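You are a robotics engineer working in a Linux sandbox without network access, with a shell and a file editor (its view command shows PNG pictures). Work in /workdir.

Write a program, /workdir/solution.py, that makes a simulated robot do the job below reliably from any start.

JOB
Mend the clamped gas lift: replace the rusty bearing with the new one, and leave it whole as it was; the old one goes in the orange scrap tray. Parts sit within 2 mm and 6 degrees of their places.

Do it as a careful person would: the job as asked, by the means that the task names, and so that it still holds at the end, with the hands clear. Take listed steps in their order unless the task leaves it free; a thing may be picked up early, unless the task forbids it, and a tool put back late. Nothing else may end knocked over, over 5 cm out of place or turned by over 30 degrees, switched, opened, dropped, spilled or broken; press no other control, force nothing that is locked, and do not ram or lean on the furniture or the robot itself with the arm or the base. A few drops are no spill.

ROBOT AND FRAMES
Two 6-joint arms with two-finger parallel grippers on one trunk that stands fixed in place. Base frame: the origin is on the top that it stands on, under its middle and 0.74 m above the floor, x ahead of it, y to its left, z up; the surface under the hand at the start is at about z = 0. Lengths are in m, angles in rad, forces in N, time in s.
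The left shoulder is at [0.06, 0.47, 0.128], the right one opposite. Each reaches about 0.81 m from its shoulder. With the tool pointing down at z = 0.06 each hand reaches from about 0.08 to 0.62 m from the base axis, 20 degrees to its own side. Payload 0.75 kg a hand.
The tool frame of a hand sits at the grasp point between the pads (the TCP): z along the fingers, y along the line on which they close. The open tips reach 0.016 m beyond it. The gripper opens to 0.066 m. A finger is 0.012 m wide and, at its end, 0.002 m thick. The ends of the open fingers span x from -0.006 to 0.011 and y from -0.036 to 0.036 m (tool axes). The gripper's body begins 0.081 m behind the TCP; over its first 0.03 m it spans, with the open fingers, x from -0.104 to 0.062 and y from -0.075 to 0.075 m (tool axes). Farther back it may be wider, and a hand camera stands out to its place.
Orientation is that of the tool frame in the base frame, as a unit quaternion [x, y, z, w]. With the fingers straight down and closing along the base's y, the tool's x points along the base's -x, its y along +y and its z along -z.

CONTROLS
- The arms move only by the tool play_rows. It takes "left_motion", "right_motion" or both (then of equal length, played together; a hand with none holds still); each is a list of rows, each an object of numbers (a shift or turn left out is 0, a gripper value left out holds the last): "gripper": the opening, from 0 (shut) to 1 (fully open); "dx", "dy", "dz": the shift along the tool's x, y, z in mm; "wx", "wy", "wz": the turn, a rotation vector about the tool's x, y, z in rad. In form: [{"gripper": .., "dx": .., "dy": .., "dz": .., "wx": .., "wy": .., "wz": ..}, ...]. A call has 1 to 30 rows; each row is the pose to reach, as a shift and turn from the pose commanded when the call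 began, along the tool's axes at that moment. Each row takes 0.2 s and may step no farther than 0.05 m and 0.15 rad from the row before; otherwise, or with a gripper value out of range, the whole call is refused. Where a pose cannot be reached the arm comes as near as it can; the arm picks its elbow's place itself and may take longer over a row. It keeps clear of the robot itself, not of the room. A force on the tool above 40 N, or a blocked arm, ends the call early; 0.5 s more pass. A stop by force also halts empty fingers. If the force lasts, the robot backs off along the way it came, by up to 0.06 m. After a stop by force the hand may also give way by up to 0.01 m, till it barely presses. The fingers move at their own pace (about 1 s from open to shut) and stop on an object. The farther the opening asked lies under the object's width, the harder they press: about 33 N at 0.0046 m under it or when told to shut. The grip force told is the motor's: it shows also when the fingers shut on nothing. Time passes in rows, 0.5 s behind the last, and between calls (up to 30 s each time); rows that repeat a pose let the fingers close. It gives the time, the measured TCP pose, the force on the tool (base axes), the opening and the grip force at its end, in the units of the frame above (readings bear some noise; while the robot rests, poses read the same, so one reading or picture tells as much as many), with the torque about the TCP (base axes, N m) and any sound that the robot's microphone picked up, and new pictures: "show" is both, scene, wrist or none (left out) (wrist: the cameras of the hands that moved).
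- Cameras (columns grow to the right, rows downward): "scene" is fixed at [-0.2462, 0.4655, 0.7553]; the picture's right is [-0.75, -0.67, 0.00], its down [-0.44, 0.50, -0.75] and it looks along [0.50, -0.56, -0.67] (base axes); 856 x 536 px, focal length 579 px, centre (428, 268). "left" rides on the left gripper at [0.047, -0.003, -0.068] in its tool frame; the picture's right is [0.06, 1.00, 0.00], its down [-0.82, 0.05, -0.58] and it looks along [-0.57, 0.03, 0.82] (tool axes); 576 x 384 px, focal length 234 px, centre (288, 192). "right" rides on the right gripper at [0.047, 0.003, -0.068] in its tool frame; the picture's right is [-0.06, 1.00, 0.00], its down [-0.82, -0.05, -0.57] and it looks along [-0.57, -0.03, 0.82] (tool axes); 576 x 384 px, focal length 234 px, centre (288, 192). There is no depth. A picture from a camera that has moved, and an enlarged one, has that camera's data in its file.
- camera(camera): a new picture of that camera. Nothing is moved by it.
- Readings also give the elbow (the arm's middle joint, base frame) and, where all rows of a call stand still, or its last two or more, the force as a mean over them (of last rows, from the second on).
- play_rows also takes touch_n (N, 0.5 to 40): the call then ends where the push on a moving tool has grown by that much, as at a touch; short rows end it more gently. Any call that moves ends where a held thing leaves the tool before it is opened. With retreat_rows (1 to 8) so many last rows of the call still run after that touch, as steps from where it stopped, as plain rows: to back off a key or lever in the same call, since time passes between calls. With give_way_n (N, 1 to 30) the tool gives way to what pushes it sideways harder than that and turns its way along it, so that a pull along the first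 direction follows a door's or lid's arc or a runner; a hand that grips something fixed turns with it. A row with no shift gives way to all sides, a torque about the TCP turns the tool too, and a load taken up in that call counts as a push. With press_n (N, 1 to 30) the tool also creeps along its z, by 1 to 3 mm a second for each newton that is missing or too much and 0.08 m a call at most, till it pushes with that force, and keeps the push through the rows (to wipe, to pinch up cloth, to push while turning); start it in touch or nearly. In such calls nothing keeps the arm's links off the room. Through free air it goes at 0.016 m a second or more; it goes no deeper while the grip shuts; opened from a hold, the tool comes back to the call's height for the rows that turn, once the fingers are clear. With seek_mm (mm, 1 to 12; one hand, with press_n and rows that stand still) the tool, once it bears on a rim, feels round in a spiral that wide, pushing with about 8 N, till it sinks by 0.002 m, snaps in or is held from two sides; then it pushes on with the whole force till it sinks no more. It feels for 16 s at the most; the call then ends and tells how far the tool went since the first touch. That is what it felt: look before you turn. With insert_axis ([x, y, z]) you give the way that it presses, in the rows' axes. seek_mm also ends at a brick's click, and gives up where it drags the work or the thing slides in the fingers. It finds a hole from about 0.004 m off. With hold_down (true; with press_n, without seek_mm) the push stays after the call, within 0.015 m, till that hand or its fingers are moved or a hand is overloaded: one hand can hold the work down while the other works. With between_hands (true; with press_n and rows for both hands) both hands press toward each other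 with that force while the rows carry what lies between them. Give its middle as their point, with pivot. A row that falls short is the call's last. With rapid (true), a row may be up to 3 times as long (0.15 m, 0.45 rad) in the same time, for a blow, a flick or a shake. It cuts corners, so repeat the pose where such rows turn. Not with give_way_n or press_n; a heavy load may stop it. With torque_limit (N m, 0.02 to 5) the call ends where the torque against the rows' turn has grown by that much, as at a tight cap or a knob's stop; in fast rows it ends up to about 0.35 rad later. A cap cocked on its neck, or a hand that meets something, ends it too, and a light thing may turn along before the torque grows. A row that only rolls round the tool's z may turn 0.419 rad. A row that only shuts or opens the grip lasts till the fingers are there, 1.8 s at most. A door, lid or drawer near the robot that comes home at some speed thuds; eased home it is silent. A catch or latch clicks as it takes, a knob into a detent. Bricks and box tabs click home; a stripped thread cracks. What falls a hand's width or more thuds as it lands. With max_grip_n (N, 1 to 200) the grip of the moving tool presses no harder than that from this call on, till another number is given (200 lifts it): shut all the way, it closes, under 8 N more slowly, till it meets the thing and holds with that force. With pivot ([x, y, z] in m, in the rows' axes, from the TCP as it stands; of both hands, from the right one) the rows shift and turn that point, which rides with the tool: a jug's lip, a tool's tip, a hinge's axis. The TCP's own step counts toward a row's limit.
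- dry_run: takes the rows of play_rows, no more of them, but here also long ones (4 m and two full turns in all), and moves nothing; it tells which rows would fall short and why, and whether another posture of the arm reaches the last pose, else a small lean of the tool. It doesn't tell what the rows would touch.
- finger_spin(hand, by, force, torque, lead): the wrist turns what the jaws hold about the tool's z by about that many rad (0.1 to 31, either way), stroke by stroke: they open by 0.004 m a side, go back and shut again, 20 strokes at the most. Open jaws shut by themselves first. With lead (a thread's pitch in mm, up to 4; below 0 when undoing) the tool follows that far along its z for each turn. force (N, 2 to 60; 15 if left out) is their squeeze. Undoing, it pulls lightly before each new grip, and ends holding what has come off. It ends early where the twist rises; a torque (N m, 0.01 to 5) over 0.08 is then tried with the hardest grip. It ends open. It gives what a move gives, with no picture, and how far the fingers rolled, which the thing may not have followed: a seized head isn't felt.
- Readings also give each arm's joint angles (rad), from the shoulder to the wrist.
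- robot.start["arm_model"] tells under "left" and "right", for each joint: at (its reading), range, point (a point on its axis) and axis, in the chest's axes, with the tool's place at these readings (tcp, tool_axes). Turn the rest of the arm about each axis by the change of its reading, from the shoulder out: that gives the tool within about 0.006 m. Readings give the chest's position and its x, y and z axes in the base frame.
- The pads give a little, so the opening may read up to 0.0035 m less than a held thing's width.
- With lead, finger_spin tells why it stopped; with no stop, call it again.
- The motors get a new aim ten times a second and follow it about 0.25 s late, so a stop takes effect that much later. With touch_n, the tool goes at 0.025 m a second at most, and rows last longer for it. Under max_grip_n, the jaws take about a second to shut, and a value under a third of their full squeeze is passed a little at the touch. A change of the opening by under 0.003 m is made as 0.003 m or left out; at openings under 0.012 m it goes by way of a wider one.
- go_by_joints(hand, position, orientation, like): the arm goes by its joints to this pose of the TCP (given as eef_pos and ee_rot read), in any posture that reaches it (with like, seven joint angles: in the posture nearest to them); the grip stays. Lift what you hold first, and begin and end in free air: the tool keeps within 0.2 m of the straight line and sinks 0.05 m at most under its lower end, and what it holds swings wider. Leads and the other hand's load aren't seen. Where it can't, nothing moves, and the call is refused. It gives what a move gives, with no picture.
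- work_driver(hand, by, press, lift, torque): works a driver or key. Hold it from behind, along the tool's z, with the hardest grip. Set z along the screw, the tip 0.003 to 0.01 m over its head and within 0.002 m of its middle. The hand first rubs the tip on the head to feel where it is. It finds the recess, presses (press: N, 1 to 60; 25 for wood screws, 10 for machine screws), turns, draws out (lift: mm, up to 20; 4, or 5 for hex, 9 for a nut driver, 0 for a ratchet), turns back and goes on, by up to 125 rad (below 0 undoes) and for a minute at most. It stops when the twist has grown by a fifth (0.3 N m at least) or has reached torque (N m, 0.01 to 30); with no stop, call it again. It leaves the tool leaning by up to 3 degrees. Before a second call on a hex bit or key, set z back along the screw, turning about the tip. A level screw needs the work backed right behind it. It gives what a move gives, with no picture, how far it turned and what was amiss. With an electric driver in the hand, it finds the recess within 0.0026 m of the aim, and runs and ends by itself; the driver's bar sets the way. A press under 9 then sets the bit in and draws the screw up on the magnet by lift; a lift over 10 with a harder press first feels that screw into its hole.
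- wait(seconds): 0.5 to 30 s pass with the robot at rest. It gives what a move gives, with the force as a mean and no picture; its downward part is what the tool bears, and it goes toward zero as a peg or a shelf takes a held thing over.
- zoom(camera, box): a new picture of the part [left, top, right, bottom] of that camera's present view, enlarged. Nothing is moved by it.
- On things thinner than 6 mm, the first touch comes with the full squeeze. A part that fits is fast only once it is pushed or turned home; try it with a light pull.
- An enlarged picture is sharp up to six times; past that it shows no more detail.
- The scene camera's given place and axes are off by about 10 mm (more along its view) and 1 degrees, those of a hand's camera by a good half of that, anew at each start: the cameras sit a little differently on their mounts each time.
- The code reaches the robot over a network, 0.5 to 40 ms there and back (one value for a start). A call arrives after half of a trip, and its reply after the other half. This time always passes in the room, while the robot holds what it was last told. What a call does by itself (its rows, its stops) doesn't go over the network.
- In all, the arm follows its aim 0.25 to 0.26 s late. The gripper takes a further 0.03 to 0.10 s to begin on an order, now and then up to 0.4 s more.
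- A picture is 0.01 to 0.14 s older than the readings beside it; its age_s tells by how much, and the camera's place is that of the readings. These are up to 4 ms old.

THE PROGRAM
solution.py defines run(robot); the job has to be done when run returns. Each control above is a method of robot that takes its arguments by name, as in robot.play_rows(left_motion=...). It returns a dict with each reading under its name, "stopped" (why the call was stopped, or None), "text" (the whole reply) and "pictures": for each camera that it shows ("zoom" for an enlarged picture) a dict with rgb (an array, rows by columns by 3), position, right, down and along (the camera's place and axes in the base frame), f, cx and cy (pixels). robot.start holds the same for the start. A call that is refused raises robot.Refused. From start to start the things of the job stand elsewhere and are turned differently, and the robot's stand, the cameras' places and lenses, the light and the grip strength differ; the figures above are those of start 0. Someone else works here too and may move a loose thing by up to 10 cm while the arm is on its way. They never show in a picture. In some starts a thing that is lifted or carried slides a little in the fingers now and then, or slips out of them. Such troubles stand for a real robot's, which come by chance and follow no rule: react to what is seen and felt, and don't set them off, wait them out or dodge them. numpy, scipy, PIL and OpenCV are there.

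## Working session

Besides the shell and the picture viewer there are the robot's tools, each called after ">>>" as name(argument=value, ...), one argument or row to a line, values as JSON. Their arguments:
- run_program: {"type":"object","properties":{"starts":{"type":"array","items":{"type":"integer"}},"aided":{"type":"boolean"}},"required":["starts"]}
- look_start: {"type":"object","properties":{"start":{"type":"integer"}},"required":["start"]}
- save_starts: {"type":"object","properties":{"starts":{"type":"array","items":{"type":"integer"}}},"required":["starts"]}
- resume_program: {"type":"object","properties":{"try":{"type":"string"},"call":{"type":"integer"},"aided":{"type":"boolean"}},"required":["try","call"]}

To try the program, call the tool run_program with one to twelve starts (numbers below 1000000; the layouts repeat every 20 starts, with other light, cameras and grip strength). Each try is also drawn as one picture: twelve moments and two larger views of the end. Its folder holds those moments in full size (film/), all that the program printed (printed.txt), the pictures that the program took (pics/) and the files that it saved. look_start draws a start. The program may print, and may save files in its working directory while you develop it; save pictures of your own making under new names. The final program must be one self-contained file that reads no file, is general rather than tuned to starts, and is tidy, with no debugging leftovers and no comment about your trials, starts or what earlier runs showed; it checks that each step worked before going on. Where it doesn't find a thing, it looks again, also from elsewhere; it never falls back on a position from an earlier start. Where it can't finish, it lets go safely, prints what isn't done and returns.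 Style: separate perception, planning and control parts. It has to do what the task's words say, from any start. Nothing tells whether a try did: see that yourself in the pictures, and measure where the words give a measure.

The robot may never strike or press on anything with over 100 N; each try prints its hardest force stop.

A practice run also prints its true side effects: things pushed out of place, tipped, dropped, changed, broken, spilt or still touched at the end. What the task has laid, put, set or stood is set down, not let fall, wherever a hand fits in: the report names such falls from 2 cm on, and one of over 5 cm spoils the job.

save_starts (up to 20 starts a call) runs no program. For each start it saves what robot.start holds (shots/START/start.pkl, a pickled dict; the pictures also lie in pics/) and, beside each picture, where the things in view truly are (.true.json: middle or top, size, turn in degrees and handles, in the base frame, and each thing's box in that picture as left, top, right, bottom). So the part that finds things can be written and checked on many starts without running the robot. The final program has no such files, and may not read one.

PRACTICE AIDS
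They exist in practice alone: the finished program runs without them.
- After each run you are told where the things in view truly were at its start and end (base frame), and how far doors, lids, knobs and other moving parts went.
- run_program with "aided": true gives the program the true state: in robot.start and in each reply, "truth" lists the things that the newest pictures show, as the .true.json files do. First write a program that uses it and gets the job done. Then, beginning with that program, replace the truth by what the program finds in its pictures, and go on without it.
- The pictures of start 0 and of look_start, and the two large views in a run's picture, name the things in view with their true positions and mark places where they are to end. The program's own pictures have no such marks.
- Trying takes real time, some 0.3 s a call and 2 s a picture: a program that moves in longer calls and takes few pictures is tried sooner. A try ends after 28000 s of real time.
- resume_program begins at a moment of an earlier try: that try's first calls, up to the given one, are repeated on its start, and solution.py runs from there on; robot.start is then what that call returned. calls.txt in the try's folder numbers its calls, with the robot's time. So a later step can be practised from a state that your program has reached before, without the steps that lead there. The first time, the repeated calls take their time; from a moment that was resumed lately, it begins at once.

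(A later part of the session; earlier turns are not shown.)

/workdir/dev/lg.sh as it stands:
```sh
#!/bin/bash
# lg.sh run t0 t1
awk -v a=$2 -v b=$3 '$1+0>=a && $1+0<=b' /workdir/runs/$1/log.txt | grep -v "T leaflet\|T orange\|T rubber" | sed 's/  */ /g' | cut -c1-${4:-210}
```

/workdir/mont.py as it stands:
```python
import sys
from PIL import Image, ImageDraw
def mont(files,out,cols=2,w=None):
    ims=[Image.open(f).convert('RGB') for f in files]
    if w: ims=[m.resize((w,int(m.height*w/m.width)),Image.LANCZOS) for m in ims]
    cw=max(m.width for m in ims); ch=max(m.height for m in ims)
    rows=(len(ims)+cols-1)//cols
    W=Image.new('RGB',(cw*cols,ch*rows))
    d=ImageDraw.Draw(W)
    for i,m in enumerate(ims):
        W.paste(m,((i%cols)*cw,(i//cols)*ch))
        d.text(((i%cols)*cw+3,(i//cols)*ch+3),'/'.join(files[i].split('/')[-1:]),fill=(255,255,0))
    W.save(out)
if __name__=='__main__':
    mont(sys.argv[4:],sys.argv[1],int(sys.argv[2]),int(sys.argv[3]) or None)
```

>>> run_program(
  starts=[220,335,373,353,349,348],
  aided=true,
)

```text
start 220: the program ran to its end; ended at 1118 s after 853 calls; force stops 0; side effects: none; picture: runs/047_start220/film.png
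truly, at the start (base frame, m): new bearing middle [0.23, -0.131, 0.01], turned -106.0 degrees; outer tube middle [0.25, 0.05, 0.133], turned -90.0 degrees; brass washer middle [0.25, 0.05, 0.196], turned -90.0 degrees; retaining cap middle [0.25, 0.05, 0.207], turned -90.0 degrees; orange scrap tray top [0.119, 0.151, 0.004], turned -100.0 degrees; leaflet middle [0.475, -0.024, 0.133], turned -74.0 degrees; orange scrap tray middle [0.119, 0.151, 0.014], turned -100.0 degrees
truly, at the end (base frame, m): rubber bumper middle [0.25, 0.05, 0.135], turned -90.0 degrees; thrust washer middle [0.25, 0.05, 0.171], turned -91.0 degrees; new bearing middle [0.23, -0.131, 0.01], turned -106.0 degrees; thrust washer middle [0.25, 0.05, 0.181], turned -91.0 degrees; cushion ring middle [0.25, 0.05, 0.187], turned -90.0 degrees; outer tube middle [0.546, -0.407, 0.061], turned 13.0 degrees; brass washer middle [0.386, -0.423, 0.002], turned -174.0 degrees; retaining cap middle [0.416, -0.463, 0.008], turned -157.0 degrees; rusty bearing middle [0.25, 0.05, 0.176], turned -90.0 degrees; orange scrap tray top [0.119, 0.151, 0.004], turned -100.0 degrees; leaflet middle [0.475, -0.024, 0.133], turned -74.0 degrees
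1118 [(0.3, [12.0, -4.0], 90), (0.3, [-2.0, -1.0], 0), 'it has slipped out of the fingers']

start 335: the program ran to its end; ended at 1263 s after 886 calls; force stops 0; side effects: gl tube is still touched; picture: runs/047_start335/film.png
truly, at the start (base frame, m): new bearing middle [0.255, -0.26, 0.022], turned -90.0 degrees; outer tube middle [0.3, -0.1, 0.133], turned -90.0 degrees; brass washer middle [0.3, -0.1, 0.196], turned -90.0 degrees; retaining cap middle [0.3, -0.1, 0.207], turned -90.0 degrees; orange scrap tray top [0.213, 0.058, 0.004], turned -79.0 degrees; leaflet middle [0.523, -0.142, 0.133], turned -108.0 degrees
truly, at the end (base frame, m): rubber bumper middle [0.3, -0.1, 0.135], turned -90.0 degrees; thrust washer middle [0.3, -0.1, 0.171], turned -93.0 degrees; new bearing middle [0.255, -0.26, 0.022], turned -90.0 degrees; thrust washer middle [0.3, -0.1, 0.181], turned -94.0 degrees; cushion ring middle [0.3, -0.1, 0.187], turned -94.0 degrees; outer tube middle [0.542, -0.444, 0.061], turned 70.0 degrees; brass washer middle [0.412, -0.418, 0.002], turned -139.0 degrees; retaining cap middle [0.412, -0.492, 0.008], turned -109.0 degrees; rusty bearing middle [0.3, -0.1, 0.176], turned -94.0 degrees; orange scrap tray top [0.213, 0.058, 0.004], turned -79.0 degrees; leaflet middle [0.573, -0.139, 0.133], turned -96.0 degrees
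1263 [(0.3, [10.0, 5.0], 90), '8 attempts have failed', '8 attempts have failed']

start 373: the program ran to its end; ended at 785 s after 1055 calls; force stops 6, the hardest at 46 N; side effects: gl tube is still touched; gl tube was dropped, not set down; picture: runs/047_start373/film.png
truly, at the start (base frame, m): new bearing middle [0.283, -0.2, 0.01], turned -83.0 degrees; outer tube middle [0.3, 0.0, 0.133], turned -90.0 degrees; brass washer middle [0.3, 0.0, 0.196], turned -90.0 degrees; retaining cap middle [0.3, 0.0, 0.207], turned -90.0 degrees; orange scrap tray top [0.29, 0.212, 0.004], turned -113.0 degrees; orange scrap tray middle [0.29, 0.212, 0.014], turned -113.0 degrees; leaflet middle [0.529, 0.119, 0.133], turned -87.0 degrees
truly, at the end (base frame, m): rubber bumper middle [0.3, 0.0, 0.135], turned -90.0 degrees; thrust washer middle [0.3, 0.0, 0.171], turned -91.0 degrees; new bearing middle [0.283, -0.2, 0.01], turned -83.0 degrees; thrust washer middle [0.3, 0.0, 0.181], turned -91.0 degrees; cushion ring middle [0.3, 0.0, 0.187], turned -91.0 degrees; outer tube middle [0.122, -0.317, 0.024], turned -62.0 degrees; brass washer middle [0.39, -0.424, 0.002], turned -146.0 degrees; retaining cap middle [0.42, -0.465, 0.008], turned -165.0 degrees; orange scrap tray top [0.29, 0.212, 0.004], turned -113.0 degrees; orange scrap tray middle [0.29, 0.212, 0.014], turned -113.0 degrees; leaflet middle [0.529, 0.119, 0.133], turned -87.0 degrees
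785 [(0.3, [-1.0, -14.0], 90), (0.3, [-2.0, -2.0], 0), (0.3, [-11.0, -9.0], 90), '8 attempts have failed']

start 353: the program ran to its end; ended at 3055 s after 2927 calls; force stops 0; side effects: gl tube was dropped, not set down; picture: runs/047_start353/film.png
truly, at the start (base frame, m): new bearing middle [0.283, -0.2, 0.01], turned -83.0 degrees; outer tube middle [0.3, 0.0, 0.133], turned -90.0 degrees; brass washer middle [0.3, 0.0, 0.196], turned -90.0 degrees; retaining cap middle [0.3, 0.0, 0.207], turned -90.0 degrees; orange scrap tray top [0.29, 0.212, 0.004], turned -113.0 degrees; orange scrap tray middle [0.29, 0.212, 0.014], turned -113.0 degrees
truly, at the end (base frame, m): rubber bumper middle [0.3, 0.0, 0.135], turned -90.0 degrees; thrust washer middle [0.3, 0.0, 0.171], turned -94.0 degrees; new bearing middle [0.283, -0.2, 0.01], turned -83.0 degrees; thrust washer middle [0.3, 0.0, 0.181], turned -94.0 degrees; cushion ring middle [0.3, 0.0, 0.187], turned -94.0 degrees; outer tube middle [0.55, -0.413, 0.061], turned -71.0 degrees; brass washer middle [0.392, -0.423, 0.002], turned -135.0 degrees; retaining cap middle [0.42, -0.464, 0.008], turned -155.0 degrees; orange scrap tray top [0.29, 0.212, 0.004], turned -113.0 degrees; orange scrap tray middle [0.29, 0.212, 0.014], turned -113.0 degrees; leaflet middle [0.529, 0.119, 0.133], turned -87.0 degrees
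3055 [(0.3, [12.0, -2.0], 90), (0.3, [-9.0, -19.0], 90), (0.3, [44.0, -9.0], 90)]

start 349: the program ran to its end; ended at 626 s after 381 calls; force stops 2, the hardest at 40 N; side effects: gl tube is still touched; picture: runs/047_start349/film.png
truly, at the start (base frame, m): new bearing middle [0.207, -0.285, 0.01], turned -85.0 degrees; outer tube middle [0.25, -0.1, 0.133], turned -90.0 degrees; brass washer middle [0.25, -0.1, 0.196], turned -90.0 degrees; retaining cap middle [0.25, -0.1, 0.207], turned -90.0 degrees; orange scrap tray top [0.202, 0.073, 0.004], turned -118.0 degrees; leaflet middle [0.427, -0.147, 0.133], turned -88.0 degrees
truly, at the end (base frame, m): rubber bumper middle [0.25, -0.1, 0.135], turned -90.0 degrees; thrust washer middle [0.25, -0.1, 0.171], turned -91.0 degrees; new bearing middle [0.207, -0.285, 0.01], turned -85.0 degrees; thrust washer middle [0.25, -0.1, 0.181], turned -92.0 degrees; cushion ring middle [0.25, -0.1, 0.187], turned -92.0 degrees; outer tube middle [0.253, -0.335, 0.035], turned 60.0 degrees; rusty bearing middle [0.25, -0.1, 0.176], turned -91.0 degrees; orange scrap tray top [0.202, 0.073, 0.004], turned -118.0 degrees; leaflet middle [0.439, -0.146, 0.133], turned -86.0 degrees; orange scrap tray middle [0.202, 0.073, 0.014], turned -118.0 degrees
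626 [(0.3, [-6.0, -6.0], 80), '8 attempts have failed', '8 attempts have failed']

start 348: the program ran to its end; ended at 3172 s after 3849 calls; force stops 0; side effects: gl tube was dropped, not set down; picture: runs/047_start348/film.png
truly, at the start (base frame, m): new bearing middle [0.228, -0.312, 0.01], turned -87.0 degrees; outer tube middle [0.25, -0.1, 0.133], turned -90.0 degrees; brass washer middle [0.25, -0.1, 0.196], turned -90.0 degrees; retaining cap middle [0.25, -0.1, 0.207], turned -90.0 degrees; orange scrap tray top [0.279, 0.156, 0.004], turned -102.0 degrees; leaflet middle [0.5, -0.134, 0.133], turned -81.0 degrees
truly, at the end (base frame, m): rubber bumper middle [0.25, -0.1, 0.135], turned -90.0 degrees; thrust washer middle [0.25, -0.1, 0.171], turned -83.0 degrees; new bearing middle [0.228, -0.312, 0.01], turned -87.0 degrees; thrust washer middle [0.25, -0.1, 0.181], turned -86.0 degrees; cushion ring middle [0.25, -0.1, 0.187], turned -86.0 degrees; outer tube middle [0.317, -0.101, 0.025], turned 171.0 degrees; brass washer middle [0.451, -0.405, 0.002], turned -156.0 degrees; retaining cap middle [0.426, -0.454, 0.008], turned -155.0 degrees; orange scrap tray top [0.279, 0.156, 0.004], turned -102.0 degrees; leaflet middle [0.53, -0.124, 0.133], turned -78.0 degrees; orange scrap tray middle [0.279, 0.156, 0.014], turned -102.0 degrees
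3172 [(0.3, [2.0, -3.0], 0), (0.3, [-2.0, -2.0], 0), (0.3, [8.0, 13.0], 90), '8 attempts have failed']
```

```bash
cd /workdir; for s in 220 335 373 353 349 348; do echo == $s; grep "PRINT Tr" runs/047_start$s/log.txt | sed 's/ *#[0-9]* *PRINT Trying to x://; s/; the commanded.*//' | cut -c1-75 | awk '{t=$1; $1=""; if($0!=p) printf "%s%s; ", int(t), $0; else printf "+"; p=$0}'; echo; done
```

```text
== 220
614 it isn't where it should be; 
== 335
250 something is in the way; 286 it isn't where it should be; 330 something is in the way; +++562 the fingers missed it; 607 something is in the way; 896 it has slipped out of the fingers; 1179 the hand doesn't get to its place; ++++++
== 373
408 something is in the way; 463 stopped in row 8 (right hand): the force on the tool passed its limi; 517 stopped in row 7 (right hand): the force on the tool passed its limi; ++676 something is in the way; 730 stopped in row 7 (right hand): the force on the tool passed its limi; +
== 353
1640 it isn't on the table; +
== 349
216 it isn't where it should be; ++++366 stopped in row 8 (right hand): the force on the tool passed its limi; 399 it isn't where it should be; ++++++++625 stopped in row 8 (right hand): the force on the tool passed its limi; 
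== 348
369 it isn't where it should be; ++1151 the fingers missed it; 1706 it isn't where it should be; 2814 it isn't on the table; 3143 it isn't where it should be; +
```

```bash
cd /workdir; cat > dev/brief.sh <<'E'
#!/bin/bash
# brief.sh run t0 t1 [width]: the steps only
/workdir/dev/lg.sh $1 $2 $3 400 | grep -v " T [tcbrn]\|settle\|pic \|find_part\|spot_part\|LOCATE\|locate\|look_over\|LOOK_OVER\|HOVER\|FETCH\|SEARCH\|pick_up\|inf None" | sed 's/\[\[.*\]\] off/off/; s/outer tube/tube/; s/^ //' | cut -d' ' -f1,3- | awk '{k=($2=="T")} k{last=$0; next} {if(last!="")print last; last=""; print}' | cut -c1-${4:-130}
E
chmod +x dev/brief.sh; dev/brief.sh 047_start335 215 520 | head -48
```

```text
245.3 hover -> <[ 434.4 -232.8 50.8] tilt 90.0 sh 0.69>
250.4 T tube [0.424, -0.224, 0.025] tilt 90
250.4 sink False off [ 2.6 -0.8 34.6] at [ 436.1 -233.3 52.4] F [-3.8, -3.8, 6.8]
250.4 PRINT Trying to x: something is in the way
250.4 RECOVER tube
257.0 T tube [0.42, -0.224, 0.025] tilt 90
265.1 search -> <[ 420.4 -232.8 43.2] tilt 90.0 sh 0.96>
265.1 PICK_UP right tube <[ 420.4 -232.8 43.2] tilt 90.0 sh 0.96>
265.1 best_stance right [ 420.4 -232.8 8.2] 0.065 [137.2 990.5 -0. ] -> 6.272 az13/40
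286.7 PRINT Trying to x: it isn't where it should be
286.7 RECOVER tube
302.3 search -> <[ 420.1 -232.7 43.1] tilt 90.0 sh 0.97>
302.3 PICK_UP right tube <[ 420.1 -232.7 43.1] tilt 90.0 sh 0.97>
302.3 best_stance right [ 420.1 -232.7 8.1] 0.065 [136.8 990.6 -0. ] -> 6.417 az-2/40
324.6 hover -> <[ 433.8 -229. 49.9] tilt 90.0 sh 0.62>
330.1 sink False off [ 3.6 -0. 33.5] at [ 436.4 -228.9 50.3] F [-2.6, -2.9, 8.6]
330.1 PRINT Trying to x: something is in the way
330.1 RECOVER tube
336.7 T tube [0.395, -0.219, 0.025] tilt 90
344.8 search -> <[ 392.7 -227.6 29.6] tilt 90.0 sh 0.96>
344.8 PICK_UP right tube <[ 392.7 -227.6 29.6] tilt 90.0 sh 0.96>
344.8 best_stance right [ 392.7 -227.6 -5.4] 0.065 [129. 991.6 -0. ] -> 3.373 az-14/30
367.9 hover -> <[ 403.5 -228.1 49.9] tilt 90.0 sh 0.78>
375.5 T tube [0.399, -0.22, 0.025] tilt 90
375.5 sink False off [ 8.3 -1. 33.1] at [ 410.8 -228.9 50.1] F [0.3, -2.9, 12.8]
375.5 PRINT Trying to x: something is in the way
375.5 RECOVER tube
382.1 T tube [0.403, -0.221, 0.025] tilt 90
390.4 search -> <[ 403.2 -227.8 30. ] tilt 90.0 sh 0.99>
390.4 PICK_UP right tube <[ 403.2 -227.8 30. ] tilt 90.0 sh 0.99>
390.4 best_stance right [ 403.2 -227.8 -5. ] 0.065 [126.1 992. 0. ] -> 6.170 az15/30
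412.1 hover -> <[ 409.3 -233.4 44.9] tilt 90.0 sh 0.72>
419.4 T tube [0.4, -0.219, 0.025] tilt 91
419.4 sink False off [ 2.6 3.4 26.9] at [ 410.9 -230.2 38.8] F [-2.4, -1.2, 8.9]
419.4 PRINT Trying to x: something is in the way
419.4 RECOVER tube
426.1 T tube [0.409, -0.222, 0.025] tilt 90
434.4 search -> <[ 409.9 -229.5 31.6] tilt 90.0 sh 0.80>
434.4 PICK_UP right tube <[ 409.9 -229.5 31.6] tilt 90.0 sh 0.80>
434.4 best_stance right [ 409.9 -229.5 -3.4] 0.065 [219. 975.7 -0. ] -> 6.646 az-26/30
470.2 hover -> <[ 417.9 -231.4 54.9] tilt 90.0 sh 0.75>
477.2 T tube [0.413, -0.222, 0.025] tilt 91
477.2 sink False off [ 2.3 1.5 28. ] at [ 419.3 -229.5 49.9] F [-0.6, 0.6, 6.9]
477.2 PRINT Trying to x: something is in the way
477.2 RECOVER tube
483.9 T tube [0.411, -0.223, 0.024] tilt 90
492.2 search -> <[ 461. -254.9 60.2] tilt 90.0 sh 0.81>
492.2 PICK_UP right tube <[ 461. -254.9 60.2] tilt 90.0 sh 0.81>
```

```bash
cd /workdir; dev/brief.sh 047_start373 380 470 170 | grep -v "RECOVER\|PICK_UP" | tail -12; echo; dev/lg.sh 047_start349 190 217 150 | grep "find_part\|stance r\|T outer" | cut -d' ' -f2,4- | tail -7;  dev/brief.sh 047_start349 340 367 170 | tail -5; echo;  dev/lg.sh 047_start348 340 370 150 | grep "find_part.*<\|find_part.*0.030\|stance\|T outer" | cut -d' ' -f2,4- | tail -6
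```

```text
408.8 sink False off [ 0.3 0.1 33.1] at [ 125. -309.6 48.7] F [-3.0, -2.0, 13.3]
408.8 PRINT Trying to x: something is in the way
408.8 REMOVE tube
415.4 T tube [0.122, -0.318, 0.025] tilt 90
429.1 search -> <[ 126.6 -326.8 39. ] tilt 90.0 sh 0.95>
429.1 best_stance right [ 126.6 -326.8 4. ] 0.065 [880.7 473.7 0. ] -> 3.659 az-50/40
455.6 hover -> <[ 123.1 -307.1 49.1] tilt 90.0 sh 0.82>
460.6 T tube [0.121, -0.317, 0.024] tilt 90
462.6 !! play_rows {'stopped': 'stopped in row 8 (right hand): the force on the tool passed its limit at 41 N (the readings are from after the stop); the commanded pose i
462.6 T tube [0.121, -0.316, 0.024] tilt 90
463.4 PRINT Trying to x: stopped in row 8 (right hand): the force on the tool passed its limit at 41 N (the readings are from after the stop); the commanded pose is now t
463.4 REMOVE tube

194.7 find_part outer tube [ 294.6 -318.1 121.3] 0.005 0.025 -> None
194.7 find_part outer tube [ 288.5 -329.8 50.3] 0.077 0.015 -> <[ 252.6 -342.2 55.3] tilt 90.0 sh 0.87>
198.1 find_part outer tube [ 236.6 -333.2 121.3] 0.005 0.025 -> None
198.1 find_part outer tube [ 236.6 -333.2 121.3] 0.005 0.025 -> None
198.1 find_part outer tube [ 219.6 -337.3 50.3] 0.077 0.015 -> <[ 251.7 -339.8 52.7] tilt 90.0 sh 0.98>
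198.1 best_stance right [ 251.7 -339.8 17.7] 0.065 [999.1 43.3 -0. ] -> 1.368 az-31/30
216.9 find_part outer tube [ 251.7 -339.8 52.7] 0.030 0.020 -> None
363.4 T tube [0.252, -0.335, 0.035] tilt 90
365.5 !! play_rows {'stopped': 'stopped in row 8 (right hand): the force on the tool passed its limit at 40 N (the readings are from after the stop); the commanded pose i
365.5 T tube [0.253, -0.335, 0.035] tilt 90
366.2 PRINT Trying to x: stopped in row 8 (right hand): the force on the tool passed its limit at 40 N (the readings are from after the stop); the commanded pose is now t
366.2 RECOVER tube

350.7 find_part outer tube [ 300.4 -128.1 52.1] 0.077 0.015 -> <[312.7 -96.4 43.6] tilt 90.0 sh 0.61>
350.7 find_part outer tube [ 366.4 -118.8 52.1] 0.077 0.015 -> <[312.4 -96.3 43.4] tilt 90.0 sh 0.62>
350.7 find_part outer tube [246.2 -91.1 52.1] 0.077 0.015 -> <[313.3 -96.5 43.2] tilt 90.0 sh 0.78>
350.7 best_stance right [313.3 -96.5 8.2] 0.065 [164.9 986.3 -0. ] -> 1.937 az101/30
350.7 best_stance left [313.3 -96.5 8.2] 0.065 [164.9 986.3 -0. ] -> 2.190 az-96/40
369.3 find_part outer tube [313.3 -96.5 43.2] 0.030 0.020 -> None
```

```bash
cd /workdir; p(){ n=$(dev/lg.sh $1 $2 $3 | grep -o "pic [0-9]*" | tail -1 | cut -d' ' -f2); ls runs/$1/$(printf %03d $n)_*.png; }; python3 mont.py m.png 3 400 $(p 047_start373 450 456) $(p 047_start349 210 217) $(p 047_start348 360 369.4) $(p 047_start335 280 287) $(p 047_start335 360 368) $(p 047_start335 1100 1179); grep "settle" runs/047_start335/log.txt | tail -1 | cut -c1-330;  dev/brief.sh 047_start335 1130 1180 150 | tail -5
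```

```text
1263.3 #886     settle 8 [[-0.2 0.5 -222.2] [-0.0 -0.5 -4.8 F-1] [-1.0 0.0 -4.5 F1] [-2.8 -0.6 -4.4 F3] [-2.4 -0.5 -4.2 F7] [-3.1 -1.0 -4.2 F8] [-2.4 -0.9 -3.9 F9] [-2.2 -1.0 -3.5 F7] [-2.2 -1.1 -3.5 F7]] bias [ -7.8  -1.9 -12. ]
1168.9 SET_DOWN right [ 540. -440. -7.2] az24/30 az24/30
1179.8 T tube [0.543, -0.443, 0.061] tilt 1
1179.8 PRINT Trying to x: the hand doesn't get to its place
1179.8 RECOVER tube
1179.8 LAY_ASIDE right
```

View /workdir/m.png

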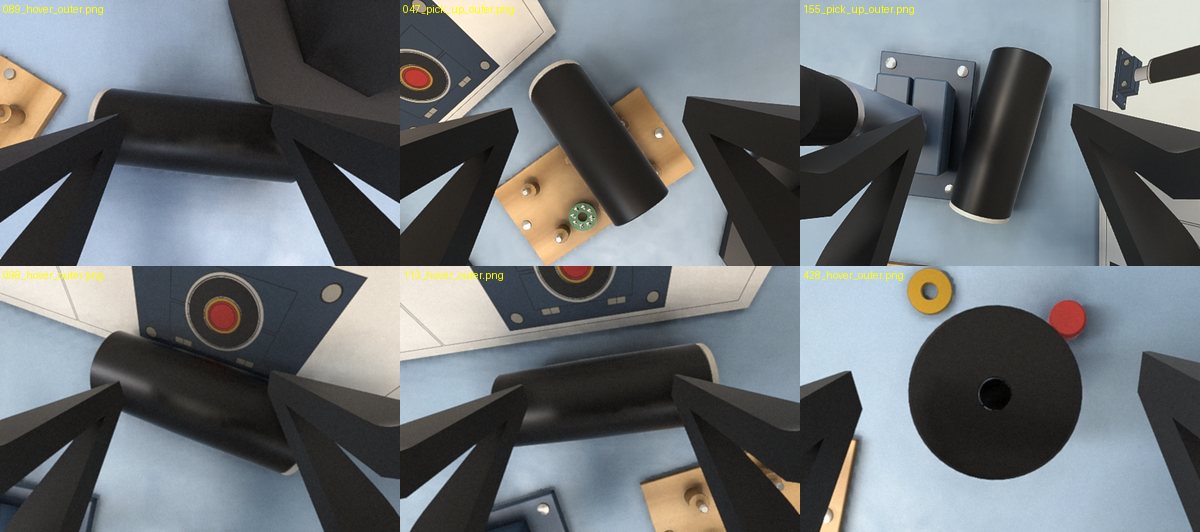

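```bash
cd /workdir; ls; wc -l src/*; cat mk.sh
```

```text
__pycache__
dev
m.png
m2.png
m_031_start13.png
m_031_start7.png
mk.sh
mont.py
old
pics
runs
shots
solution.py
src
start0
  122 src/10_base.py
  433 src/20_see.py
  291 src/30_plan.py
  217 src/40_arm.py
  221 src/45_scout.py
  286 src/50_job.py
 1570 total
#!/bin/bash
cd /workdir
if [ "$1" = final ]; then cat src/[1-5]*.py > solution.py; else cat src/[1-5]*.py dev/dbg.py ${1:+dev/$1.py} > solution.py; fi
python3 -m py_compile solution.py; python3 -m pyflakes solution.py 2>/dev/null
```

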